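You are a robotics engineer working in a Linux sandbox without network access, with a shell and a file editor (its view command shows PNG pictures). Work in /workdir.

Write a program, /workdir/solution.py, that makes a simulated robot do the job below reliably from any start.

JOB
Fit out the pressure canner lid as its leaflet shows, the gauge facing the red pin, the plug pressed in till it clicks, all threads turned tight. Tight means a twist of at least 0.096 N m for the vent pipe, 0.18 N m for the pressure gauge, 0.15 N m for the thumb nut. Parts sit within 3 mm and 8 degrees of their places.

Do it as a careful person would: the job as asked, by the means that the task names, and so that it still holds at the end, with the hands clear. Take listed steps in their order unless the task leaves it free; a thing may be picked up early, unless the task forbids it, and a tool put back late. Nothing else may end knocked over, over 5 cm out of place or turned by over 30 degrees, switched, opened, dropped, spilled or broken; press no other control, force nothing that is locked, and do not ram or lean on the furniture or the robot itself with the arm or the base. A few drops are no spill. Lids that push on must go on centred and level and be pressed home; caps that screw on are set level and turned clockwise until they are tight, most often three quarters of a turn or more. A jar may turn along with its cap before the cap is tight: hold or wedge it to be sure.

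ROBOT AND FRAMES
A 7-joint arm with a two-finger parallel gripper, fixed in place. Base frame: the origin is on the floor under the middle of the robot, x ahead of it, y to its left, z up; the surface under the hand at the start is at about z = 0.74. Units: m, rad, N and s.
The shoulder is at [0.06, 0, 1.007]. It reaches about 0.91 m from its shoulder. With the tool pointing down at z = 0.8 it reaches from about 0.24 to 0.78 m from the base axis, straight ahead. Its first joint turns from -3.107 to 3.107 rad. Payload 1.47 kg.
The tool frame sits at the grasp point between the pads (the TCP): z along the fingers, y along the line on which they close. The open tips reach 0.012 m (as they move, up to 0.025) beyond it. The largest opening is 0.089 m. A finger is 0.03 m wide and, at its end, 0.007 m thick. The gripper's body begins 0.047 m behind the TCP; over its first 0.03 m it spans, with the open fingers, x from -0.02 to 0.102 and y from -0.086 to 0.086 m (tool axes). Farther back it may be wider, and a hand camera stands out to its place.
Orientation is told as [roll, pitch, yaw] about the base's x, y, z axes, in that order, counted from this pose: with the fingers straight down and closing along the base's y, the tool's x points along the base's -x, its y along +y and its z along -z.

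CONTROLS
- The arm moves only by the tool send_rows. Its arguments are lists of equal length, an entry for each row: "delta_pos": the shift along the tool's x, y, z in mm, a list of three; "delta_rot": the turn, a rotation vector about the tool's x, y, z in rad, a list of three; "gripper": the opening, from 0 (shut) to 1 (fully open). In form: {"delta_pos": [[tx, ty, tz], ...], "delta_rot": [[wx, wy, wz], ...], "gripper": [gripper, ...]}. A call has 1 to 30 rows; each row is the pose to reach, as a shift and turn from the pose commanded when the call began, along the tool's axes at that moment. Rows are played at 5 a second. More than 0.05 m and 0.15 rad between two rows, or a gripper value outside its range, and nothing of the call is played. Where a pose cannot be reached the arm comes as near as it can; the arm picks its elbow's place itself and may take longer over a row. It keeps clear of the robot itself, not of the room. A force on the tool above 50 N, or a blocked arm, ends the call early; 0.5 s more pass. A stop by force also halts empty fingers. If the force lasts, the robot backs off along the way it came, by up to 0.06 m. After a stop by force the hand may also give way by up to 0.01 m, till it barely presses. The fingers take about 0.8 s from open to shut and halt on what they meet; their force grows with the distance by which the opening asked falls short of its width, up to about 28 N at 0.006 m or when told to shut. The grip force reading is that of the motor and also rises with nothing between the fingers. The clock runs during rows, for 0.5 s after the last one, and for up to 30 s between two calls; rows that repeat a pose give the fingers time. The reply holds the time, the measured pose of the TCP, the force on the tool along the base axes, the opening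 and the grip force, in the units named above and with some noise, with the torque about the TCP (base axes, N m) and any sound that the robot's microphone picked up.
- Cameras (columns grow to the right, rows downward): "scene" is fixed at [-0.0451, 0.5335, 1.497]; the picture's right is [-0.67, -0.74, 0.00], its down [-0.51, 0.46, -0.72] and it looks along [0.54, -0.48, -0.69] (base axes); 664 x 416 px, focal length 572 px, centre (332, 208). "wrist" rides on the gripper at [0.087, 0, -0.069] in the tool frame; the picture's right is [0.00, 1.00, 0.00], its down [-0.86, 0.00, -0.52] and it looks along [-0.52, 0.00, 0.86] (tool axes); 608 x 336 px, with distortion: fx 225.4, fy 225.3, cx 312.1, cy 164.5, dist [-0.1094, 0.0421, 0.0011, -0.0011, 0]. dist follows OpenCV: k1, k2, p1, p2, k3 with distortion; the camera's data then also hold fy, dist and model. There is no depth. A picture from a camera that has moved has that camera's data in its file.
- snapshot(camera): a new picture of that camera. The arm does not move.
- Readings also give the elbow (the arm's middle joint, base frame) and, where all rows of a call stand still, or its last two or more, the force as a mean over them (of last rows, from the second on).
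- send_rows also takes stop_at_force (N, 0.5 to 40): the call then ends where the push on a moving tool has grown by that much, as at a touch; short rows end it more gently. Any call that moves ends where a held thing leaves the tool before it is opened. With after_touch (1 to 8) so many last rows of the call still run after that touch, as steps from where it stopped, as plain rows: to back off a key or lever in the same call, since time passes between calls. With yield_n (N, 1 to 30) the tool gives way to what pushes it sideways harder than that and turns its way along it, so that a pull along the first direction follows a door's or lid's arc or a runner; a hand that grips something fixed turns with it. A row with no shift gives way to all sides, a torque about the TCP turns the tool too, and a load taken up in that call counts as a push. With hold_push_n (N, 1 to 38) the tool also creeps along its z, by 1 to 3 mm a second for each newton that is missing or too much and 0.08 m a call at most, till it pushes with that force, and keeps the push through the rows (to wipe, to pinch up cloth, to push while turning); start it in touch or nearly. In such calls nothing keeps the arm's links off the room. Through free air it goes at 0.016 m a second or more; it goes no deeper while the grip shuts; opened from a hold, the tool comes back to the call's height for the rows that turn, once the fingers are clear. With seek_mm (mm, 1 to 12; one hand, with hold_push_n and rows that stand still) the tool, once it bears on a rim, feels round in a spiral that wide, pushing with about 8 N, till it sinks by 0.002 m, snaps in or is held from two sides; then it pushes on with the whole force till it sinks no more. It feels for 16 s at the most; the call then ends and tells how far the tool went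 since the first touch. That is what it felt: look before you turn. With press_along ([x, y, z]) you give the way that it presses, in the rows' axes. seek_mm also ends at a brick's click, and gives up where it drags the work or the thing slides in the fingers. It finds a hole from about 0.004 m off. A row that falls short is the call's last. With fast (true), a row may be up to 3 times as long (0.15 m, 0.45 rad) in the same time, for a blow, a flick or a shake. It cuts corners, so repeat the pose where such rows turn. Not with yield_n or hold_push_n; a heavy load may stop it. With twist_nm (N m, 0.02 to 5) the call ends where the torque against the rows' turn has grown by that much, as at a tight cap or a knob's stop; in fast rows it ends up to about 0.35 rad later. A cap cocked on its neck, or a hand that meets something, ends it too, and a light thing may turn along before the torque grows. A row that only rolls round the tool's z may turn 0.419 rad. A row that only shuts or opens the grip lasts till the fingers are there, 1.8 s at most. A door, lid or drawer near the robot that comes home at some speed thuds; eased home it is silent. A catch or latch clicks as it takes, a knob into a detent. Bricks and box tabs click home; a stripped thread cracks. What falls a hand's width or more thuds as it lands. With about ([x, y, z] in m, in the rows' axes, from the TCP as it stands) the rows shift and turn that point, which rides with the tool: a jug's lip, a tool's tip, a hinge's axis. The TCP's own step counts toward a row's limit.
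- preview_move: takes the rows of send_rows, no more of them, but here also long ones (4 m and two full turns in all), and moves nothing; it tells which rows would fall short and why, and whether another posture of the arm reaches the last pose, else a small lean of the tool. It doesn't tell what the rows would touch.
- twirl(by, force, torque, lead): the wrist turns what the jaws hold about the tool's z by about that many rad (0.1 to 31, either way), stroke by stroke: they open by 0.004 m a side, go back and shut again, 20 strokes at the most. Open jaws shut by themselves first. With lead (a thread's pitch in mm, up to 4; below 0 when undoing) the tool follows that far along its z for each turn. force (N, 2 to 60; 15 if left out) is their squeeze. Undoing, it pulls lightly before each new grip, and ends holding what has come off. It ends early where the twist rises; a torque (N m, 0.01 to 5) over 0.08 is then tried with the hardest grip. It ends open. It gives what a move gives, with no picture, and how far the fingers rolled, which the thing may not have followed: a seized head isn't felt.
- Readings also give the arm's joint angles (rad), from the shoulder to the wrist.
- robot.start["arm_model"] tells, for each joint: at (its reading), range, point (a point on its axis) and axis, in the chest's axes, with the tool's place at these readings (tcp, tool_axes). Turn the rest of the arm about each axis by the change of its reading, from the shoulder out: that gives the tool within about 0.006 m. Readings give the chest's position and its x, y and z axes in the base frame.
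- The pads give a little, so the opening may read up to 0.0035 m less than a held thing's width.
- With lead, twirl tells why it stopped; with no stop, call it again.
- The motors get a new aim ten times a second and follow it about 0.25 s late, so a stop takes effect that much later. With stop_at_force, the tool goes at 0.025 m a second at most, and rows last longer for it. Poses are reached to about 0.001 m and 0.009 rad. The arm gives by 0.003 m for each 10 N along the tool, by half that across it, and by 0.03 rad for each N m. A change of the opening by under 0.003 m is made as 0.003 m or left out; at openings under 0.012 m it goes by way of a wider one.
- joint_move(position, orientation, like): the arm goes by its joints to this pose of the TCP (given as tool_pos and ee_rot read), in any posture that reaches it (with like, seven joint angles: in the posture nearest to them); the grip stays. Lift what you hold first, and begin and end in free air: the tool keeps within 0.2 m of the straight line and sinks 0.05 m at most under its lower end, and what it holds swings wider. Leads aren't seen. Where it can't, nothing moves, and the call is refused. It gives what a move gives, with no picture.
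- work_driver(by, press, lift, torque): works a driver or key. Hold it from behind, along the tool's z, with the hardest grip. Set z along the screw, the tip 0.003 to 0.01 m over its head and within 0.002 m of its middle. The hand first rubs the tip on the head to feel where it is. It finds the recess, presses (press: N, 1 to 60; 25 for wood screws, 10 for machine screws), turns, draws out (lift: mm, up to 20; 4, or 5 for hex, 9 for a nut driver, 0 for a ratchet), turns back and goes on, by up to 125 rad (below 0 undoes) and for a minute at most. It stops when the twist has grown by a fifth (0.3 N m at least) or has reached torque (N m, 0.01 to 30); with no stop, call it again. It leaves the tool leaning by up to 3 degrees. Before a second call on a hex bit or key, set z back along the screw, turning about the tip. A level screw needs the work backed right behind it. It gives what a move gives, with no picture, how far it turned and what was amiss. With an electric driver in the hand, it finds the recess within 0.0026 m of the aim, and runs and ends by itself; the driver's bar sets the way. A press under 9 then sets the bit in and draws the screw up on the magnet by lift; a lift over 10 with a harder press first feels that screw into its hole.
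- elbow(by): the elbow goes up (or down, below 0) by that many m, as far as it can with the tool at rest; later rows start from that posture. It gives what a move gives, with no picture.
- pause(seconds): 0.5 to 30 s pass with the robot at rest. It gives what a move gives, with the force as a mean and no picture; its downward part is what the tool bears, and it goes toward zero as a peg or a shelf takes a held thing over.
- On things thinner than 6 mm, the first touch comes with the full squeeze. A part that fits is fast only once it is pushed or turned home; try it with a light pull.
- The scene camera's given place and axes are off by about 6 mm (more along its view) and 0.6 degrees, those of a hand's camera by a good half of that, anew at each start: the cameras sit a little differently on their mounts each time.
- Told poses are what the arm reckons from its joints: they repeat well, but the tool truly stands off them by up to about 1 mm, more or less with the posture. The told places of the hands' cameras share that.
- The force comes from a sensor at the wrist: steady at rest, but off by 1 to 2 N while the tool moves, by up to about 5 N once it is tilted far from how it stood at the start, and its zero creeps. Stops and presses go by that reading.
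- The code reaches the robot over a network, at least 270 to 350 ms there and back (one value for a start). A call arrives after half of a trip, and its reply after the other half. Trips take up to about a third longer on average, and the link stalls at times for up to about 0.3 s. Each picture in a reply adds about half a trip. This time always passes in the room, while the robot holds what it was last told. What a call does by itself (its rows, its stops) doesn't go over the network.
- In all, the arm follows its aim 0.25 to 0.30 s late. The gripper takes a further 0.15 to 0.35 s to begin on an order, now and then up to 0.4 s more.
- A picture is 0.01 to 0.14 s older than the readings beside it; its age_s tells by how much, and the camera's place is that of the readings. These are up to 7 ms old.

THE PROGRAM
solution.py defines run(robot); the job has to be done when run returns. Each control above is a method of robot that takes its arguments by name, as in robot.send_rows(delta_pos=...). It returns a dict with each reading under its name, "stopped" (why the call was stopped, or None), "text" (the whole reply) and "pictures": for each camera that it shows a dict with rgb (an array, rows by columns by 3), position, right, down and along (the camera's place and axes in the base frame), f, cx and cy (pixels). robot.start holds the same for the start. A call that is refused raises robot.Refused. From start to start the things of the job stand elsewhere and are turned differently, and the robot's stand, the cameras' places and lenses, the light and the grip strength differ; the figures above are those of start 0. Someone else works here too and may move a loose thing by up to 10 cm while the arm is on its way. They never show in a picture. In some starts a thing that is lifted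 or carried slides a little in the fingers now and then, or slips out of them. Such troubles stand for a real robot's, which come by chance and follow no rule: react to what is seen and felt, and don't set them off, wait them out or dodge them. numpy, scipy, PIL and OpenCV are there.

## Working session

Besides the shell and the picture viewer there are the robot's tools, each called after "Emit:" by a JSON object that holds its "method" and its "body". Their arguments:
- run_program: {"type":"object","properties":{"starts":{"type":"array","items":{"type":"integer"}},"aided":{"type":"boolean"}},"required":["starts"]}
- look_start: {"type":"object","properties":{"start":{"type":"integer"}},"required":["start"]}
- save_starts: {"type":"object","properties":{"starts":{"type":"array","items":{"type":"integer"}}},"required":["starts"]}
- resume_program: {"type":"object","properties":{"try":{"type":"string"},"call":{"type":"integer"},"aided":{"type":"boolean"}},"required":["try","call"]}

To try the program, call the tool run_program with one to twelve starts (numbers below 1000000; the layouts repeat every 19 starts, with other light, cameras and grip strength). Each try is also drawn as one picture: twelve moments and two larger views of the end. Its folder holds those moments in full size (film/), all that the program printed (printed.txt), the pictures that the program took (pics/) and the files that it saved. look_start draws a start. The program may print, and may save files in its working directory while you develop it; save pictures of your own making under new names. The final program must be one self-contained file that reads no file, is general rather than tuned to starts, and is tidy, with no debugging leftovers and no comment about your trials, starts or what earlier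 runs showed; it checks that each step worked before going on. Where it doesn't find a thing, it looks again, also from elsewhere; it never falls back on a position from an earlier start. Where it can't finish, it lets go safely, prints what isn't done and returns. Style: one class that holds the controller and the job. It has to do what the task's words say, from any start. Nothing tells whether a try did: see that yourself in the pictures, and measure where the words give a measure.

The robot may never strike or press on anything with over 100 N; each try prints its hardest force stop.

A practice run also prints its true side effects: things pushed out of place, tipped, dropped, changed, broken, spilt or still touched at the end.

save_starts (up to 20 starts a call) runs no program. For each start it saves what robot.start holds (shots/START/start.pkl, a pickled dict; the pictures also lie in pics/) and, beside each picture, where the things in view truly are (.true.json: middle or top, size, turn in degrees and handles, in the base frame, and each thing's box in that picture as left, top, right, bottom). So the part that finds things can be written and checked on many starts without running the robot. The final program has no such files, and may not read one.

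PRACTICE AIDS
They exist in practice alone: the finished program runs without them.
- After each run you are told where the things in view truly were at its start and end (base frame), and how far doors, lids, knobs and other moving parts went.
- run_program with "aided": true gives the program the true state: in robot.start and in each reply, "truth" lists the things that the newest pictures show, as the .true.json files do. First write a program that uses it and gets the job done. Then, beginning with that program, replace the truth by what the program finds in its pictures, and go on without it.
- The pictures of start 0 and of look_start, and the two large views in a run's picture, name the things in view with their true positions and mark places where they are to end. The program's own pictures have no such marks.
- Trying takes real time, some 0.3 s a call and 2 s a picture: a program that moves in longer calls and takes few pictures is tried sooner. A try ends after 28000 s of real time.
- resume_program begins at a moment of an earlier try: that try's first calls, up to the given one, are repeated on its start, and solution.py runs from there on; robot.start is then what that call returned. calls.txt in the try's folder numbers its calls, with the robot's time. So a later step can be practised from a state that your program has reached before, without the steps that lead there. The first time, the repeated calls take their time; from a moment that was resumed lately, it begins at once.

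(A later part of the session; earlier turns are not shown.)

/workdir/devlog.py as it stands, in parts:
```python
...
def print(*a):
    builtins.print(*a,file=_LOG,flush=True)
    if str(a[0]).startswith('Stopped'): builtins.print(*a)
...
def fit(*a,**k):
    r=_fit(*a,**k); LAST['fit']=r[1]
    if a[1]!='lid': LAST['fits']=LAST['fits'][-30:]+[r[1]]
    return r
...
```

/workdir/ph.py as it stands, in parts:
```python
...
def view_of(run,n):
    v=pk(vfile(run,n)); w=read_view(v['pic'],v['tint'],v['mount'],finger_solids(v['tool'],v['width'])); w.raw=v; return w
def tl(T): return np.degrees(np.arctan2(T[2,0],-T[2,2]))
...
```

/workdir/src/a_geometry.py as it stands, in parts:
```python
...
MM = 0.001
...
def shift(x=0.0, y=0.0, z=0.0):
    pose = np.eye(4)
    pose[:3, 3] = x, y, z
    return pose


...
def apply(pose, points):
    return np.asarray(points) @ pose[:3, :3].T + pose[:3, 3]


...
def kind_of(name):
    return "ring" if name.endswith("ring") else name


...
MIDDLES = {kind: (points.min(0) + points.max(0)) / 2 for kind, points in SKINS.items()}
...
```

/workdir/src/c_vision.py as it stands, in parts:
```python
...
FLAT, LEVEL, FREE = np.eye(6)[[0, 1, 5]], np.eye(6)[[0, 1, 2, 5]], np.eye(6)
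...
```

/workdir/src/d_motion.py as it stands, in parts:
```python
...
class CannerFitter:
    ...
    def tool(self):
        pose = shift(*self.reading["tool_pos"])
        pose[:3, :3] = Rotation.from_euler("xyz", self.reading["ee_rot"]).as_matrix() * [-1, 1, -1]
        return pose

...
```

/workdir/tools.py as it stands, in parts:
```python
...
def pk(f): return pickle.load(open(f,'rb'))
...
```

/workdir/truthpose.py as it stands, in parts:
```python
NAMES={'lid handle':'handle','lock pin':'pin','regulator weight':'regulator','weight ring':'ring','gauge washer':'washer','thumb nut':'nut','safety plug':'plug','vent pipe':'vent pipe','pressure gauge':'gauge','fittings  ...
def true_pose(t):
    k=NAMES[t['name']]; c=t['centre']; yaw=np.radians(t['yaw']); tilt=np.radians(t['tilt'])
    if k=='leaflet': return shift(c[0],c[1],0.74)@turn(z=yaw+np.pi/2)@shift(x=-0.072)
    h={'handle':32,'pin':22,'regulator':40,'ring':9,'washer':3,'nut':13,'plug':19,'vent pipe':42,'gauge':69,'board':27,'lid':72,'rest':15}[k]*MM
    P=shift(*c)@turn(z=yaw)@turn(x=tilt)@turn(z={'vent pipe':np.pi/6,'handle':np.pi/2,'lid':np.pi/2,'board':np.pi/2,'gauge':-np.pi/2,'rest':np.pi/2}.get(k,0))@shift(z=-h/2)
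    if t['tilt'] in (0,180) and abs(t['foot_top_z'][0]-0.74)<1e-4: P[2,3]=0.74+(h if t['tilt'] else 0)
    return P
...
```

```bash
cd /workdir && for r in 011_start11 012_start5 013_start9; do echo == $r; grep -n -i -A40 'gauge' runs/$r/printed.txt | cut -c1-220 | head -48; done | head -120
```

```text
== 011_start11
1:   truth gauge washer [([0.197, 0.376, 0.756], -45.0, 0, [0.755, 0.758])]
2-down t=8.2 p=[197.4, 375.8, 778.1] rot=[0.002, 0.002, -2.358] F=[0.0, -0.2, 0.0] M=[0.03, 0.0, 0.0] w=35.1 gf=0.1  
3-grip t=10.3 p=[197.3, 375.7, 778.1] rot=[0.002, 0.002, -2.358] F=[0.05, -0.02, 0.03] M=[0.02, 0.0, -0.01] w=24.2 gf=27.4  
4-lift t=12.8 p=[197.2, 376.1, 847.2] rot=[0.002, 0.002, -2.358] F=[-0.1, -0.1, -0.3] M=[0.02, -0.03, 0.0] w=24.2 gf=28.6  
5-over t=18.9 p=[488.5, 432.0, 825.1] rot=[0.003, -0.002, 2.358] F=[0.4, 0.39, -0.11] M=[-0.04, 0.04, -0.01] w=24.2 gf=27.8  
6:   truth gauge washer [([0.489, 0.431, 0.804], -135.0, 0, [0.802, 0.805])]
7-set t=23.8 p=[488.5, 431.7, 810.3] rot=[-0.003, 0.004, 2.358] F=[0.0, 0.6, 0.5] M=[-0.02, -0.01, 0.0] w=24.2 gf=28.3 stopped in row 18: the force on the tool changed by as much as was asked; the commanded pose now lies
8:   truth gauge washer [([0.489, 0.431, 0.789], -135.0, 0, [0.788, 0.791])]
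9-open t=26.1 p=[488.5, 431.7, 810.3] rot=[-0.003, 0.004, 2.358] F=[0.01, 0.18, 0.19] M=[-0.01, 0.0, 0.01] w=30.8 gf=0.1  
10:   truth gauge washer [([0.489, 0.431, 0.788], -135.0, 0, [0.786, 0.789])]
11:   truth pressure gauge [([0.654, 0.315, 0.792], -45.0, 0, [0.758, 0.827])]
12-down t=35.3 p=[654.3, 314.6, 820.4] rot=[-0.004, -0.003, 2.356] F=[0.0, 0.2, -0.1] M=[-0.03, 0.0, 0.0] w=40.2 gf=0.0  
13-grip t=37.4 p=[654.2, 314.7, 820.3] rot=[-0.005, -0.003, 2.356] F=[0.03, 0.08, -0.3] M=[-0.01, -0.02, 0.0] w=19.9 gf=27.8  
14-lift t=39.2 p=[654.5, 315.3, 889.6] rot=[0.005, 0.0, 2.356] F=[-0.7, 0.2, -1.3] M=[-0.02, -0.12, 0.0] w=19.9 gf=27.8  
15-over t=42.8 p=[489.7, 431.9, 861.8] rot=[-0.007, 0.002, 2.358] F=[0.11, 0.16, -1.4] M=[-0.03, 0.04, 0.0] w=19.9 gf=27.7  
16:   truth pressure gauge [([0.49, 0.432, 0.831], -45.0, 1, [0.796, 0.866])]
17-set t=44.8 p=[489.5, 431.5, 859.7] rot=[-0.007, 0.0, 2.358] F=[0.5, 0.2, -0.2] M=[-0.08, 0.08, 0.0] w=19.9 gf=28.3 stopped in row 3: the force on the tool changed by as much as was asked; the commanded pose now lies o
18:   truth pressure gauge [([0.489, 0.432, 0.828], -45.0, 0, [0.793, 0.862])]
19-rest t=46.8 p=[489.6, 431.7, 859.7] rot=[0.0, 0.002, 2.358] F=[-0.13, -0.6, -0.36] M=[0.16, -0.1, -0.01] w=19.9 gf=28.3  
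20-turn t=49.9 p=[489.4, 431.6, 859.6] rot=[0.004, 0.003, 1.829] F=[-0.42, 0.07, -0.02] M=[-0.03, -0.02, -0.03] w=19.9 gf=27.6  
21-turn t=52.9 p=[489.2, 431.6, 859.6] rot=[0.002, 0.003, 1.309] F=[-2.1, -1.36, 0.46] M=[0.02, 0.06, 0.03] w=19.9 gf=27.7  
22-turn t=56.1 p=[488.6, 431.7, 859.3] rot=[0.0, 0.004, 0.789] F=[-4.38, -2.26, 1.25] M=[-0.02, 0.23, 0.03] w=19.9 gf=27.9  
23-turn t=59.1 p=[490.9, 430.8, 859.6] rot=[0.005, 0.002, 0.258] F=[-2.92, -3.06, 0.48] M=[-0.1, 0.26, 0.03] w=19.9 gf=28.2  
24-turn t=60.4 p=[490.6, 431.0, 859.5] rot=[0.005, 0.0, 0.227] F=[-0.3, -2.3, 0.1] M=[-0.05, 0.28, -0.01] w=19.9 gf=28.5  [('out of reach, approached as far as the arm can', 'row 2 (row 2: joint 7 at its end (1 is at the
25-turn t=61.4 p=[490.5, 431.0, 859.5] rot=[0.004, 0.0, 0.227] F=[0.2, -2.6, 0.1] M=[-0.07, 0.29, -0.04] w=19.9 gf=28.0  [('out of reach, approached as far as the arm can', 'row 1 (row 1: joint 7 at its end (1 is at the 
26:   truth pressure gauge [([0.492, 0.43, 0.827], -167.0, 0, [0.793, 0.862])]
27-regrip t=72.4 p=[490.2, 432.1, 859.5] rot=[0.0, -0.003, 2.354] F=[0.16, 0.22, 1.01] M=[0.0, 0.01, 0.01] w=51.9 gf=27.6  
28-turn t=75.5 p=[490.0, 431.9, 859.4] rot=[-0.003, -0.002, 1.834] F=[3.05, 1.7, 1.66] M=[0.07, 0.06, 0.03] w=51.9 gf=28.1  
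29-turn t=78.6 p=[490.4, 431.7, 859.3] rot=[-0.005, -0.002, 1.309] F=[4.96, 2.59, 2.47] M=[0.04, 0.03, 0.01] w=51.9 gf=27.6  
30-turn t=81.7 p=[490.1, 431.1, 859.1] rot=[-0.005, 0.0, 0.782] F=[4.22, 0.92, 2.47] M=[-0.06, -0.04, 0.02] w=51.9 gf=27.5  
31-turn t=84.8 p=[490.1, 430.3, 858.9] rot=[-0.004, 0.004, 0.26] F=[4.44, -0.6, 3.12] M=[-0.22, -0.07, 0.03] w=51.9 gf=27.7  
32-turn t=86.2 p=[489.7, 430.4, 858.9] rot=[-0.002, 0.003, 0.225] F=[3.7, -0.4, 3.3] M=[-0.19, 0.01, 0.0] w=51.9 gf=27.2  [('out of reach, approached as far as the arm can', 'row 2 (row 2: joint 7 at its end (1 is at the
33-turn t=87.2 p=[489.7, 430.4, 858.9] rot=[-0.002, 0.002, 0.225] F=[3.6, -0.3, 3.5] M=[-0.2, 0.0, 0.0] w=51.9 gf=27.9  [('out of reach, approached as far as the arm can', 'row 1 (row 1: joint 7 at its end (1 is at the s
34:   truth pressure gauge [([0.489, 0.43, 0.827], 70.0, 0, [0.792, 0.861])]
35-regrip t=98.0 p=[489.3, 430.5, 858.7] rot=[0.0, 0.005, 2.351] F=[-0.62, -1.4, 0.24] M=[0.02, -0.02, 0.02] w=53.0 gf=27.6  
36-turn t=101.0 p=[489.5, 431.0, 858.6] rot=[0.0, 0.002, 1.834] F=[-3.27, -3.71, 0.94] M=[-0.03, -0.04, 0.03] w=53.0 gf=27.8  
37-turn t=104.1 p=[489.3, 431.9, 858.4] rot=[-0.002, 0.004, 1.309] F=[-3.84, -3.68, 1.93] M=[-0.11, 0.0, 0.03] w=53.0 gf=27.9  
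38-turn t=107.2 p=[489.5, 432.1, 858.3] rot=[0.0, -0.003, 0.787] F=[-1.41, -2.85, 2.07] M=[-0.2, -0.13, 0.02] w=53.0 gf=27.6  
39-turn t=110.3 p=[489.4, 432.3, 858.2] rot=[0.0, 0.0, 0.263] F=[-3.58, -2.31, 2.3] M=[-0.32, -0.06, 0.02] w=53.0 gf=27.7  
40-turn t=111.6 p=[489.4, 432.3, 858.2] rot=[0.0, 0.0, 0.232] F=[-3.4, -2.3, 1.9] M=[-0.31, -0.03, 0.03] w=53.0 gf=28.2  [('out of reach, approached as far as the arm can', 'row 2 (row 2: joint 7 at its end (1 is at the 
41-turn t=112.7 p=[489.4, 432.3, 858.2] rot=[0.0, 0.002, 0.232] F=[-3.4, -2.1, 2.0] M=[-0.35, -0.03, 0.03] w=53.0 gf=27.2  [('out of reach, approached as far as the arm can', 'row 1 (row 1: joint 7 at its end (1 is at th
42:   truth pressure gauge [([0.491, 0.432, 0.826], -50.0, 0, [0.792, 0.861])]
43-regrip t=123.5 p=[489.1, 433.0, 858.3] rot=[-0.005, -0.002, 2.359] F=[0.54, 1.72, -0.16] M=[-0.01, -0.03, 0.02] w=19.9 gf=28.1  
44-turn t=126.6 p=[489.4, 432.5, 858.2] rot=[-0.002, -0.002, 1.829] F=[-1.25, 2.57, 0.9] M=[0.0, -0.24, 0.02] w=19.9 gf=27.9  
45-turn t=129.7 p=[489.9, 431.7, 857.8] rot=[-0.002, -0.003, 1.313] F=[2.44, 5.24, 0.8] M=[0.27, -0.11, 0.04] w=19.9 gf=28.0  
46-turn t=132.8 p=[490.4, 431.4, 857.7] rot=[-0.003, -0.004, 0.786] F=[1.94, 3.95, 1.24] M=[0.21, -0.19, 0.02] w=19.9 gf=27.9  
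47-turn t=135.8 p=[490.0, 430.4, 857.7] rot=[-0.002, -0.002, 0.26] F=[2.94, 2.99, 0.29] M=[0.03, -0.54, 0.03] w=19.9 gf=27.8  
48-turn t=137.1 p=[490.0, 430.4, 857.7] rot=[-0.002, -0.002, 0.23] F=[3.1, 1.7, 0.4] M=[0.04, -0.46, 0.03] w=19.9 gf=27.9  [('out of reach, approached as far as the arm can', 'row 2 (row 2: joint 7 at its end (1 is at th
== 012_start5
1:   truth gauge washer [([0.154, 0.425, 0.756], -65.0, 0, [0.755, 0.758])]
2-grip t=11.1 p=[153.9, 424.7, 779.0] rot=[-0.004, 0.004, -2.7] F=[0.04, 0.01, 0.15] M=[0.01, 0.01, 0.0] w=24.1 gf=27.4  
3-set t=23.8 p=[417.8, 431.9, 810.6] rot=[-0.002, 0.002, -0.761] F=[0.2, 0.2, 0.6] M=[0.02, -0.01, 0.0] w=24.1 gf=28.0 stopped in row 16: the force on the tool changed by as much as was asked; the commanded pose now lies
4:   truth gauge washer [([0.418, 0.431, 0.788], 46.0, 0, [0.787, 0.79])]
5-open t=26.3 p=[417.8, 431.9, 810.6] rot=[-0.002, 0.002, -0.761] F=[0.01, -0.04, 0.21] M=[-0.01, 0.0, 0.0] w=30.8 gf=0.0  
6:   truth gauge washer [([0.418, 0.431, 0.788], 46.0, 0, [0.786, 0.789])]
7:   truth pressure gauge [([0.583, 0.315, 0.792], -45.0, 0, [0.758, 0.827])]
8-grip t=40.3 p=[583.1, 315.4, 819.9] rot=[-0.002, 0.0, 2.361] F=[-0.04, -0.12, 0.23] M=[0.03, -0.03, 0.01] w=19.9 gf=27.8  
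9-set t=53.3 p=[417.2, 431.5, 855.1] rot=[-0.002, 0.002, -0.768] F=[0.7, 0.7, -2.0] M=[-0.06, 0.06, 0.0] w=19.9 gf=28.0 stopped in row 8: the force on the tool changed by as much as was asked; the commanded pose now lies
10:   truth pressure gauge [([0.417, 0.432, 0.828], 136.0, 0, [0.793, 0.862])]
11-turn t=63.0 p=[417.1, 432.0, 854.7] rot=[0.0, 0.0, 2.372] F=[-2.8, -1.2, -2.41] M=[0.03, -0.05, 0.03] w=19.9 gf=27.8  
12:   truth pressure gauge [([0.418, 0.432, 0.827], -44.0, 0, [0.793, 0.862])]
13-turn t=84.2 p=[416.3, 432.2, 854.2] rot=[-0.001, 0.002, 2.372] F=[-2.85, 0.27, 1.85] M=[-0.03, -0.02, 0.04] w=19.9 gf=28.1  
14:   truth pressure gauge [([0.418, 0.432, 0.826], 136.0, 0, [0.792, 0.861])]
15-turn t=106.1 p=[416.7, 432.1, 852.7] rot=[0.002, -0.001, 2.372] F=[-2.7, -1.26, 0.17] M=[0.07, -0.06, 0.03] w=19.9 gf=27.9  
16:   truth pressure gauge [([0.418, 0.432, 0.826], -44.0, 0, [0.791, 0.86])]
17-turn t=127.1 p=[416.8, 431.8, 852.6] rot=[0.002, -0.002, 2.376] F=[0.38, 2.92, 0.21] M=[0.04, -0.02, 0.02] w=19.9 gf=27.9  
18:   truth pressure gauge [([0.417, 0.432, 0.825], 136.0, 0, [0.79, 0.859])]
19-turn t=148.8 p=[416.7, 432.0, 851.6] rot=[0.002, -0.001, 2.374] F=[-2.36, 1.35, 0.12] M=[0.14, -0.02, 0.01] w=19.9 gf=27.7  
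20:   truth pressure gauge [([0.417, 0.432, 0.824], -44.0, 0, [0.79, 0.859])]
21-turn t=169.8 p=[417.4, 431.5, 851.0] rot=[0.0, -0.002, 2.386] F=[-0.52, 0.56, 0.28] M=[0.0, -0.2, -0.19] w=19.9 gf=27.8 stopped in row 16: the torque grew by the amount asked; the commanded pose is now the measured on
22:   truth pressure gauge [([0.418, 0.431, 0.823], 137.0, 0, [0.789, 0.858])]
23-stopped in row 16: the torque grew by the amount asked; the commanded pose is now the measured one t=169.8 p=[417.4, 431.5, 851.0] rot=[0.0, -0.002, 2.386] F=[-0.52, 0.56, 0.28] M=[0.0, -0.2, -0.19] w=19.9 gf=27.8 sto
24-tight t=172.2 p=[417.4, 431.5, 850.9] rot=[0.0, -0.002, 2.307] F=[0.01, -0.34, 0.27] M=[0.16, -0.06, 0.36] w=19.9 gf=28.0  
25:   truth pressure gauge [([0.418, 0.431, 0.823], 132.0, 0, [0.789, 0.858])]
26-tight t=174.7 p=[417.4, 431.4, 850.9] rot=[0.002, -0.002, 2.191] F=[0.68, -0.78, 0.25] M=[-0.1, -0.09, 0.65] w=20.4 gf=28.0  
27-tight t=176.6 p=[417.3, 431.0, 851.1] rot=[0.004, 0.0, 2.084] F=[0.49, -0.75, 0.24] M=[-0.25, -0.17, 0.35] w=20.4 gf=28.1  
28-tight t=178.4 p=[417.0, 431.8, 850.9] rot=[-0.001, -0.001, 1.984] F=[-0.12, -1.74, 0.28] M=[-0.2, -0.25, 0.21] w=20.4 gf=28.2  
29-tight t=180.2 p=[417.5, 432.0, 850.9] rot=[-0.004, -0.003, 1.889] F=[0.63, 0.4, 0.14] M=[0.3, 0.13, 0.53] w=19.9 gf=28.3  
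30-tight t=182.2 p=[417.7, 431.2, 851.0] rot=[-0.004, -0.003, 1.787] F=[0.01, -0.7, 0.4] M=[0.15, 0.07, 0.67] w=20.4 gf=28.4  
31:   truth pressure gauge [([0.418, 0.431, 0.823], 103.0, 0, [0.789, 0.858])]
32-tight t=184.8 p=[417.3, 431.4, 851.0] rot=[0.001, -0.002, 1.682] F=[-0.14, -0.85, 0.35] M=[0.04, 0.06, 0.52] w=19.9 gf=28.4  
33-tight t=186.6 p=[417.4, 431.2, 851.0] rot=[0.004, 0.0, 1.588] F=[-1.7, -1.5, 0.69] M=[-0.21, 0.02, 0.51] w=19.9 gf=27.1  
34-tight t=188.5 p=[417.2, 431.9, 850.9] rot=[0.003, 0.0, 1.485] F=[0.0, -0.95, 0.51] M=[0.03, -0.01, 0.64] w=20.4 gf=27.9  
35-tight t=190.2 p=[417.7, 430.9, 850.8] rot=[0.0, -0.004, 1.384] F=[-0.33, -1.19, 0.55] M=[-0.37, 0.02, 0.53] w=20.4 gf=27.6  
36-tight t=192.9 p=[417.1, 431.8, 850.9] rot=[-0.004, -0.002, 1.286] F=[-2.0, -2.22, -0.1] M=[-0.4, 0.18, 0.22] w=19.9 gf=27.4  
37:   truth pressure gauge [([0.418, 0.432, 0.823], 74.0, 0, [0.789, 0.858])]
38-tight t=195.4 p=[417.9, 431.5, 851.0] rot=[-0.001, -0.005, 1.189] F=[-1.07, -0.94, -0.14] M=[-0.34, -0.04, 0.33] w=20.4 gf=28.3  
39-tight t=197.4 p=[416.2, 431.7, 851.1] rot=[0.009, 0.002, 1.094] F=[-4.52, -3.57, 0.03] M=[-0.28, 0.04, 0.78] w=20.4 gf=28.5  
40-tight t=199.3 p=[415.1, 431.8, 851.1] rot=[0.0, 0.0, 0.998] F=[-7.73, -4.11, -0.14] M=[0.01, 0.13, 0.86] w=21.6 gf=28.0  
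41-tight t=201.3 p=[415.6, 432.3, 851.1] rot=[-0.002, 0.0, 0.892] F=[-9.94, -4.51, 0.47] M=[-0.4, 0.29, 0.98] w=24.1 gf=28.2  
42-tight t=203.2 p=[416.5, 432.8, 851.1] rot=[0.004, 0.002, 0.791] F=[-11.91, -2.79, 0.2] M=[0.46, 0.07, 1.2] w=26.0 gf=27.9  
43:   truth pressure gauge [([0.415, 0.431, 0.823], 56.0, 0, [0.789, 0.858])]
44:   truth pressure gauge [([0.416, 0.43, 0.823], 56.0, 0, [0.789, 0.858])]
45-open t=207.9 p=[416.2, 432.3, 849.8] rot=[-0.002, -0.007, 0.749] F=[-0.22, -0.33, -0.24] M=[0.03, -0.01, 0.0] w=80.1 gf=0.1  
46:   truth pressure gauge [([0.416, 0.43, 0.823], 55.0, 0, [0.789, 0.858])]
== 013_start9
32:   truth pressure gauge [([0.438, 0.233, 0.768], 105.0, 90, [0.758, 0.778])]
33-down t=172.3 p=[452.9, 237.2, 784.9] rot=[0.0, -0.437, -2.885] F=[0.0, 0.2, 0.4] M=[-0.03, -0.03, 0.02] w=70.8 gf=0.0  
34-grip t=174.4 p=[453.4, 237.1, 785.4] rot=[0.0, -0.437, -2.885] F=[-0.35, 0.12, 0.35] M=[-0.01, -0.08, 0.02] w=52.1 gf=28.2  
35:   truth pressure gauge [([0.438, 0.233, 0.768], 105.0, 90, [0.758, 0.778])]
36-lift t=177.0 p=[452.9, 237.1, 874.9] rot=[0.0, -0.434, -2.878] F=[-0.6, 0.0, -1.2] M=[-0.02, -0.06, 0.02] w=52.1 gf=28.0  
37:   truth pressure gauge [([0.438, 0.233, 0.858], 105.0, 90, [0.848, 0.868])]
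38-jm [ 0.59  0.34 -0.    2.04  1.36  1.16 -2.3 ] 0.0 [0.565, 0.34, 0.031, 2.042, 1.353, 1.145, -2.3] 4.200000000000017
39-over t=186.0 p=[390.4, 452.0, 852.8] rot=[-0.009, 1.14, -1.143] F=[0.24, -0.09, -1.0] M=[-0.07, 0.0, 0.05] w=52.1 gf=27.9  
40:   truth pressure gauge [([0.383, 0.468, 0.837], -155.0, 0, [0.803, 0.872])]
41-set t=190.3 p=[389.9, 451.8, 843.6] rot=[-0.005, 1.139, -1.14] F=[-0.2, 0.2, -0.2] M=[-0.06, -0.05, 0.07] w=52.1 gf=27.9 stopped in row 12: the force on the tool changed by as much as was asked; the commanded pose now
42:   truth pressure gauge [([0.382, 0.468, 0.828], -155.0, 0, [0.793, 0.862])]
43-open t=192.8 p=[389.9, 451.9, 843.7] rot=[-0.016, 1.133, -1.148] F=[-0.1, 0.42, 0.09] M=[-0.06, -0.02, 0.01] w=70.8 gf=0.2  
44:   truth pressure gauge [([0.382, 0.468, 0.828], -155.0, 0, [0.793, 0.862])]
45:   truth pressure gauge [([0.382, 0.468, 0.828], -155.0, 0, [0.793, 0.862])]
46-pause t=201.2 p=[413.0, 402.3, 869.2] rot=[0.019, 1.134, -1.122] F=[0.12, -0.17, 0.14] M=[-0.03, 0.0, 0.02] w=70.8 gf=0.1  
47:   truth pressure gauge [([0.382, 0.468, 0.828], -155.0, 0, [0.793, 0.862])]
```

```bash
cd /workdir
grep -h ' hold ' runs/0{17,18,19,20,21}*/log.txt runs/0{17,18}*/printed.txt 2>/dev/null | sed 's/.*hold //' | awk '{print}' | sort | cut -c1-130 | sed 's/ at .* tilt/ tilt/' | head -90
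```

```text
first ring match 0.26 shift 0.1 0.1 0.1 rot 0.0 -0.0 -0.0 tilt 0 err -0.8 0.6 1.0 1deg
first ring match 0.29 shift 0.1 0.2 0.0 rot 0.0 -0.0 -0.0 tilt 0 err 0.3 -0.9 -0.2 0deg
first ring match 0.39 shift -0.1 -0.0 -0.1 rot 0.0 0.1 -0.0 tilt 0 err 0.8 -1.0 0.8 0deg
first ring match 0.40 shift 0.0 -0.1 0.0 rot -0.1 0.0 -0.0 tilt 1 err 0.7 -0.7 0.2 1deg
first ring match 0.43 shift -0.1 0.1 -0.0 rot 0.0 0.1 0.0 tilt 0 err 0.8 0.1 -0.2 0deg
gauge match 0.09 shift 0.0 0.0 0.0 rot 0.0 -0.0 -0.0 tilt 0 err -0.3 0.4 -0.7 0deg
gauge match 0.17 shift 0.0 0.0 0.0 rot -0.0 -0.1 0.0 tilt 0 err 0.1 1.0 0.3 0deg
gauge match 0.22 shift 0.1 -0.0 0.1 rot -0.1 -0.4 0.0 tilt 0 err 0.5 0.3 1.8 4deg
gauge match 0.26 shift 0.1 0.1 0.0 rot -0.1 0.0 0.1 tilt 0 err -0.4 0.9 0.9 1deg
handle match 0.08 shift -0.0 -0.0 0.0 rot 0.0 -0.0 -0.0 tilt 0 err -0.5 0.5 3.5 0deg ******
handle match 0.09 shift 0.0 -0.0 0.0 rot 0.0 -0.0 -0.0 tilt 0 err 1.5 0.3 5.0 1deg ******
handle match 0.10 shift 0.0 0.0 0.0 rot -0.0 0.0 0.0 tilt 0 err 0.6 0.1 4.4 0deg ******
handle match 0.10 shift 0.2 0.0 0.2 rot 0.0 -0.1 -0.0 tilt 0 err 0.3 0.4 1.0 0deg
handle match 0.16 shift 0.2 0.0 0.3 rot 0.1 -0.0 -0.0 tilt 0 err 0.2 0.4 -0.0 6deg
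handle match 0.26 shift 0.4 0.1 0.4 rot 0.0 -0.1 -0.0 tilt 0 err 0.5 0.3 -0.4 0deg
handle match 0.27 shift 0.0 -0.1 0.0 rot -0.1 -0.0 0.1 tilt 0 err -0.8 -0.1 0.6 0deg
handle match 0.30 shift 0.3 0.0 0.4 rot 0.1 -0.1 -0.1 tilt 0 err 0.5 -0.9 -0.4 1deg
handle match 0.32 shift -0.0 -0.0 -0.0 rot 0.0 -0.0 -0.0 tilt 0 err 1.1 -0.1 0.6 0deg
handle match 0.32 shift 0.0 -0.0 0.1 rot -0.0 -0.0 0.0 tilt 0 err 0.5 -0.3 1.8 0deg
handle match 0.35 shift 0.0 -0.0 0.0 rot -0.1 -0.0 0.1 tilt 1 err 1.0 -0.1 0.9 2deg
nut match 0.19 shift 0.1 0.1 0.1 rot -0.0 0.0 -0.0 tilt 1 err 0.1 -0.9 -0.1 0deg
nut match 0.20 shift -0.0 0.0 0.0 rot -0.0 0.0 -0.0 tilt 0 err 1.3 -0.5 -0.1 0deg
nut match 0.20 shift 0.1 -0.0 0.1 rot 0.0 0.0 0.0 tilt 1 err 0.3 0.1 0.3 1deg
nut match 0.21 shift -0.0 -0.0 -0.0 rot 0.0 0.0 0.0 tilt 1 err 0.9 0.5 0.5 1deg
nut match 0.22 shift -0.0 0.0 -0.0 rot -0.0 0.0 0.0 tilt 0 err 0.1 0.6 0.4 0deg
nut match 0.23 shift -0.0 0.0 0.0 rot -0.0 0.0 0.0 tilt 0 err -1.0 0.5 0.5 0deg
nut match 0.27 shift -0.0 -0.0 0.0 rot 0.0 0.0 0.0 tilt 1 err 0.4 0.7 0.6 2deg
nut match 0.29 shift 0.1 0.0 0.1 rot -0.0 0.0 0.0 tilt 0 err -0.1 -1.0 -0.3 0deg
nut match 0.30 shift 0.0 0.0 0.0 rot 0.0 0.0 -0.0 tilt 0 err -0.4 -0.2 0.7 1deg
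nut match 0.33 shift 0.0 -0.0 0.0 rot -0.0 0.0 -0.0 tilt 0 err 1.1 -0.3 -0.0 0deg
nut match 0.39 shift 0.0 -0.0 0.0 rot -0.0 0.0 -0.0 tilt 0 err 1.2 -0.3 -0.5 0deg
nut match 0.42 shift -0.0 -0.1 0.0 rot -0.0 0.0 -0.0 tilt 0 err 1.0 -0.2 -0.2 0deg
pin match 0.08 shift 0.0 -0.0 0.0 rot -0.0 -0.0 0.0 tilt 0 err -0.6 -0.1 1.6 0deg
pin match 0.25 shift -0.0 -0.1 -0.0 rot -0.0 0.0 0.0 tilt 0 err -0.1 -0.5 -0.7 1deg
pin match 0.30 shift -0.1 0.1 -0.1 rot 0.0 0.0 -0.0 tilt 0 err -1.1 0.6 0.5 1deg
pin match 0.35 shift 0.1 -0.1 0.1 rot -0.0 -0.0 0.0 tilt 0 err -0.6 0.8 -0.1 0deg
pin match 0.41 shift 0.0 0.1 0.0 rot 0.0 -0.0 0.0 tilt 0 err 0.0 -0.3 0.5 0deg
pin match 0.52 shift -0.0 -0.1 -0.0 rot -0.0 0.0 0.0 tilt 1 err 0.4 -0.5 -0.0 0deg
pin match 0.55 shift -0.0 0.2 -0.0 rot 0.1 0.0 -0.0 tilt 0 err 0.6 -0.2 -0.6 0deg
pin match 0.56 shift 0.1 0.0 0.1 rot 0.0 -0.0 -0.0 tilt 0 err 1.5 0.4 0.2 1deg
plug match 0.14 shift -0.1 -0.0 -0.1 rot -0.0 0.0 0.0 tilt 1 err 1.5 -0.2 -0.1 1deg
plug match 0.16 shift 0.0 0.0 0.0 rot 0.0 -0.0 0.0 tilt 0 err -0.8 -0.8 -1.0 0deg
plug match 0.22 shift 0.1 -0.0 0.1 rot -0.0 0.0 0.0 tilt 0 err 0.7 -0.6 0.7 2deg
plug match 0.23 shift -0.0 0.1 -0.0 rot 0.0 0.0 0.0 tilt 0 err -0.5 -0.8 0.6 29deg ******
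plug match 0.29 shift -0.1 0.0 -0.1 rot 0.0 -0.0 0.0 tilt 0 err -0.9 -0.2 -0.0 0deg
plug match 0.30 shift 0.0 0.1 0.0 rot 0.0 -0.0 -0.0 tilt 0 err -0.3 0.8 -0.1 0deg
plug match 0.36 shift 0.1 0.0 0.1 rot 0.0 -0.0 -0.0 tilt 0 err 0.3 0.2 -0.3 1deg
plug match 0.37 shift 0.1 0.1 0.1 rot 0.0 -0.0 0.0 tilt 0 err 0.2 -0.1 0.4 2deg
plug match 0.39 shift -0.1 0.1 -0.1 rot 0.0 0.0 0.0 tilt 0 err 0.6 0.2 0.2 2deg
plug match 0.45 shift -0.1 0.1 -0.0 rot 0.0 0.0 0.0 tilt 0 err 0.3 -0.2 -0.2 1deg
plug match 0.56 shift 0.0 -0.0 0.0 rot -0.0 -0.0 0.0 tilt 0 err -0.5 1.1 0.1 0deg
regulator match 0.06 shift 0.0 0.0 0.0 rot 0.0 0.0 0.0 tilt 0 err 0.3 -0.3 1.3 1deg
regulator match 0.15 shift -0.1 -0.1 -0.1 rot -0.0 0.0 -0.0 tilt 0 err 1.3 -0.5 -0.6 0deg
regulator match 0.23 shift 0.1 -0.0 0.1 rot -0.0 -0.0 0.0 tilt 0 err 1.1 0.4 1.0 0deg
regulator match 0.26 shift 0.0 0.1 0.0 rot 0.0 -0.0 0.0 tilt 0 err -0.9 0.2 0.1 0deg
regulator match 0.29 shift 0.0 -0.1 0.0 rot -0.0 -0.0 0.0 tilt 0 err 0.9 -0.1 0.4 0deg
regulator match 0.34 shift 0.0 0.1 0.0 rot 0.0 0.0 -0.0 tilt 0 err 0.4 -0.2 -0.5 1deg
second ring match 0.24 shift 0.1 0.1 0.1 rot -0.0 0.0 -0.0 tilt 0 err -1.4 0.1 -0.2 0deg
second ring match 0.33 shift -0.1 -0.2 -0.1 rot -0.1 0.1 -0.0 tilt 0 err 0.5 -0.3 0.7 0deg
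second ring match 0.34 shift 0.1 0.1 0.1 rot 0.0 -0.0 0.0 tilt 0 err 0.3 0.0 0.0 0deg
second ring match 0.39 shift 0.3 0.2 0.2 rot 0.0 -0.1 -0.0 tilt 1 err 0.8 -0.2 0.2 0deg
second ring match 0.44 shift -0.1 0.1 -0.1 rot 0.0 0.1 0.0 tilt 0 err 0.1 -0.5 0.5 0deg
vent pipe match 0.10 shift -0.0 0.0 -0.0 rot 0.0 0.0 0.0 tilt 0 err 0.4 0.2 -0.3 0deg
vent pipe match 0.11 shift -0.0 0.0 -0.0 rot 0.0 0.0 0.0 tilt 0 err 0.9 -0.3 -0.5 0deg
vent pipe match 0.17 shift 0.0 0.0 0.0 rot 0.0 0.0 0.0 tilt 0 err 0.6 -1.1 -1.1 3deg
vent pipe match 0.26 shift 0.0 -0.0 0.0 rot 0.0 0.0 -0.0 tilt 0 err 1.1 -0.4 0.4 0deg
vent pipe match 0.27 shift 0.0 -0.0 0.0 rot 0.0 0.0 0.0 tilt 0 err -0.2 1.0 1.0 1deg
vent pipe match 0.32 shift -0.1 0.1 -0.0 rot -0.0 -0.0 0.0 tilt 1 err -0.5 0.9 0.3 0deg
vent pipe match 0.33 shift -0.0 0.0 0.0 rot 0.0 -0.0 -0.0 tilt 0 err 0.2 0.3 0.3 1deg
washer match 0.10 shift 0.0 0.0 0.0 rot 0.0 -0.0 0.0 tilt 0 err 0.6 -1.0 -0.2 0deg
washer match 0.12 shift 0.0 0.0 0.0 rot -0.0 -0.0 0.0 tilt 0 err -0.4 -0.2 0.2 0deg
washer match 0.12 shift 0.0 0.0 0.0 rot 0.0 -0.0 0.0 tilt 0 err 1.5 0.1 0.3 0deg
washer match 0.13 shift -0.0 0.0 -0.0 rot -0.0 -0.0 -0.0 tilt 0 err -1.5 0.5 -0.0 0deg
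```

```bash
cd /workdir && cat > tmp/h1.py <<'EOF'
from ph import *
for f in sorted(glob.glob('runs/0[12][019]_*/v_*_hover_*.pkl')):
    v=pk(f)
    if not v.get('held') or 'clutter' not in v: continue
    run=f.split('/')[1]; n=int(f.split('v_')[1][:3]); name,H=v['held']; k=kind_of(name); view=view_of(run,n); tool=v['tool']
    T=[true_pose(t) for t in v['truth'] if NAMES.get(t['name'])==k]
    if not T: continue
    E=tool@H; P=min(T,key=lambda p:np.linalg.norm(p[:3,3]-E[:3,3])); e=(apply(P,MIDDLES[k])-apply(E,MIDDLES[k]))/MM
    ms=[fit([view],k,shift(z=-s*MM)@E,FREE,(2,2),(0.15*MM,0.005))[1] for s in np.arange(-1.5,7.6,1.5)]
    print(run[:3],run[-3:],f'{name:11s} tl {tl(tool):3.0f} true dz {e[2]:5.1f}',' '.join('%.2f'%m for m in ms),'best %.1f'%(np.argmax(ms)*1.5-1.5),'<<<' if np.argmax(ms)!=1 else '')
EOF
OMP_NUM_THREADS=1 python3 tmp/h1.py | sort -k3,3 -s
```

```text
020 100 first ring  tl  -0 true dz  -0.2 0.26 0.40 0.30 0.13 0.07 0.05 0.05 best 0.0 
020 102 first ring  tl   0 true dz  -0.8 0.33 0.39 0.25 0.11 0.08 0.07 0.10 best 0.0 
021 100 first ring  tl  -0 true dz   0.2 0.35 0.43 0.31 0.13 0.08 0.07 0.09 best 0.0 
021 104 first ring  tl  -0 true dz   0.2 0.20 0.29 0.28 0.16 0.11 0.08 0.09 best 0.0 
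021 108 first ring  tl   0 true dz  -1.1 0.12 0.26 0.21 0.09 0.07 0.05 0.05 best 0.0 
020 100 gauge       tl   0 true dz  -0.3 0.18 0.17 0.10 0.10 0.05 0.06 0.07 best -1.5 <<<
021 104 gauge       tl  50 true dz  -1.8 0.25 0.22 0.18 0.04 0.05 0.04 0.05 best -1.5 <<<
021 108 gauge       tl -40 true dz  -1.0 0.13 0.26 0.16 0.18 0.18 0.14 0.12 best 0.0 
021 108 gauge       tl  70 true dz   0.7 0.06 0.09 0.10 0.07 0.06 0.07 0.07 best 1.5 <<<
019 100 handle      tl   0 true dz  -0.2 0.07 0.16 0.28 0.16 0.08 0.06 0.06 best 1.5 <<<
019 102 handle      tl  10 true dz  -5.0 0.07 0.09 0.20 0.29 0.10 0.07 0.07 best 3.0 <<<
019 105 handle      tl   0 true dz  -3.5 0.08 0.08 0.09 0.40 0.36 0.09 0.10 best 3.0 <<<
020 100 handle      tl  -0 true dz   0.1 0.10 0.30 0.36 0.18 0.11 0.11 0.09 best 1.5 <<<
020 102 handle      tl  10 true dz  -4.5 0.08 0.10 0.18 0.28 0.12 0.08 0.07 best 3.0 <<<
021 100 handle      tl   0 true dz   0.0 0.09 0.26 0.38 0.22 0.10 0.10 0.09 best 1.5 <<<
021 104 handle      tl  10 true dz  -1.1 0.07 0.11 0.30 0.20 0.07 0.06 0.06 best 1.5 <<<
021 108 handle      tl  30 true dz  -0.6 0.24 0.27 0.24 0.22 0.20 0.19 0.17 best 0.0 
019 100 nut         tl   0 true dz   0.1 0.21 0.20 0.12 0.09 0.10 0.07 0.07 best -1.5 <<<
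019 102 nut         tl   0 true dz   0.0 0.28 0.32 0.24 0.15 0.10 0.11 0.11 best 0.0 
019 105 nut         tl   0 true dz  -0.4 0.25 0.23 0.13 0.10 0.09 0.09 0.07 best -1.5 <<<
020 100 nut         tl  10 true dz   0.0 0.12 0.16 0.29 0.26 0.14 0.11 0.09 best 1.5 <<<
020 102 nut         tl  -0 true dz   0.2 0.38 0.42 0.30 0.22 0.13 0.15 0.14 best 0.0 
021 100 nut         tl  -0 true dz   0.2 0.11 0.30 0.31 0.15 0.12 0.12 0.10 best 1.5 <<<
021 104 nut         tl   0 true dz  -0.4 0.13 0.21 0.24 0.11 0.08 0.08 0.09 best 1.5 <<<
021 108 nut         tl  -0 true dz  -0.5 0.15 0.23 0.16 0.11 0.10 0.10 0.11 best 0.0 
021 108 nut         tl   0 true dz  -0.7 0.16 0.31 0.15 0.10 0.08 0.08 0.08 best 0.0 
019 102 pin         tl -30 true dz  -0.2 0.18 0.56 0.30 0.26 0.23 0.20 0.20 best 0.0 
019 105 pin         tl  -0 true dz  -0.0 0.13 0.35 0.44 0.15 0.15 0.13 0.12 best 1.5 <<<
020 100 pin         tl -10 true dz   0.7 0.13 0.25 0.18 0.13 0.15 0.15 0.17 best 0.0 
020 102 pin         tl  10 true dz  -0.6 0.23 0.40 0.33 0.16 0.10 0.10 0.14 best 0.0 
021 100 pin         tl -10 true dz  -1.6 0.07 0.08 0.14 0.28 0.23 0.15 0.13 best 3.0 <<<
021 104 pin         tl   0 true dz   0.0 0.29 0.54 0.28 0.20 0.18 0.17 0.16 best 0.0 
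021 108 pin         tl   0 true dz  -0.4 0.37 0.31 0.14 0.13 0.11 0.10 0.08 best -1.5 <<<
019 102 plug        tl  50 true dz  -0.2 0.35 0.38 0.41 0.43 0.41 0.36 0.32 best 3.0 <<<
019 102 plug        tl  70 true dz  -0.6 0.18 0.22 0.28 0.33 0.26 0.22 0.27 best 3.0 <<<
019 102 plug        tl  -0 true dz  -0.8 0.04 0.23 0.42 0.25 0.10 0.08 0.07 best 1.5 <<<
019 105 plug        tl   0 true dz  -0.1 0.25 0.56 0.24 0.11 0.07 0.07 0.06 best 0.0 
020 100 plug        tl  60 true dz  -0.4 0.42 0.36 0.25 0.18 0.16 0.16 0.16 best -1.5 <<<
020 102 plug        tl  -0 true dz   0.2 0.39 0.13 0.05 0.05 0.05 0.06 0.07 best -1.5 <<<
021 100 plug        tl  50 true dz   1.0 0.15 0.16 0.15 0.15 0.13 0.13 0.13 best 0.0 
021 104 plug        tl  -0 true dz   0.1 0.21 0.31 0.20 0.08 0.07 0.08 0.07 best 0.0 
021 108 plug        tl   0 true dz   0.1 0.34 0.29 0.08 0.06 0.08 0.06 0.08 best -1.5 <<<
020 100 regulator   tl   0 true dz   0.5 0.17 0.34 0.23 0.10 0.11 0.09 0.09 best 0.0 
020 102 regulator   tl  -0 true dz  -0.4 0.15 0.29 0.18 0.09 0.09 0.07 0.06 best 0.0 
021 100 regulator   tl   0 true dz  -1.4 0.06 0.06 0.25 0.31 0.15 0.09 0.09 best 3.0 <<<
021 104 regulator   tl  30 true dz   0.7 0.18 0.15 0.13 0.10 0.07 0.06 0.05 best -1.5 <<<
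021 108 regulator   tl   0 true dz  -0.1 0.14 0.26 0.15 0.06 0.08 0.08 0.07 best 0.0 
020 100 second ring tl   0 true dz  -0.6 0.34 0.33 0.16 0.08 0.06 0.05 0.05 best -1.5 <<<
020 102 second ring tl   0 true dz  -0.5 0.38 0.44 0.30 0.15 0.08 0.08 0.10 best 0.0 
021 100 second ring tl  -0 true dz  -0.4 0.15 0.39 0.46 0.34 0.16 0.11 0.08 best 1.5 <<<
021 104 second ring tl   1 true dz  -0.1 0.19 0.34 0.28 0.13 0.09 0.07 0.09 best 0.0 
021 108 second ring tl   0 true dz   0.1 0.10 0.24 0.21 0.13 0.08 0.08 0.08 best 0.0 
020 100 vent pipe   tl  50 true dz  -1.0 0.27 0.27 0.26 0.25 0.26 0.25 0.22 best 0.0 
020 102 vent pipe   tl  50 true dz  -0.4 0.26 0.25 0.28 0.32 0.36 0.33 0.26 best 4.5 <<<
020 102 vent pipe   tl -40 true dz  -0.3 0.24 0.32 0.15 0.14 0.12 0.10 0.11 best 0.0 
021 100 vent pipe   tl  80 true dz   0.5 0.08 0.07 0.13 0.11 0.11 0.11 0.15 best 7.5 <<<
021 104 vent pipe   tl  70 true dz   0.3 0.04 0.10 0.17 0.28 0.33 0.21 0.24 best 4.5 <<<
021 108 vent pipe   tl -30 true dz  -0.3 0.19 0.32 0.09 0.07 0.09 0.10 0.11 best 0.0 
020 100 washer      tl   0 true dz   0.2 0.08 0.10 0.10 0.06 0.04 0.06 0.07 best 0.0 
020 102 washer      tl   0 true dz  -0.3 0.08 0.12 0.11 0.06 0.05 0.05 0.06 best 0.0 
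021 104 washer      tl  -0 true dz  -0.3 0.12 0.12 0.11 0.06 0.06 0.06 0.07 best -1.5 <<<
021 108 washer      tl  -0 true dz   0.0 0.13 0.12 0.13 0.10 0.07 0.07 0.07 best 1.5 <<<
```

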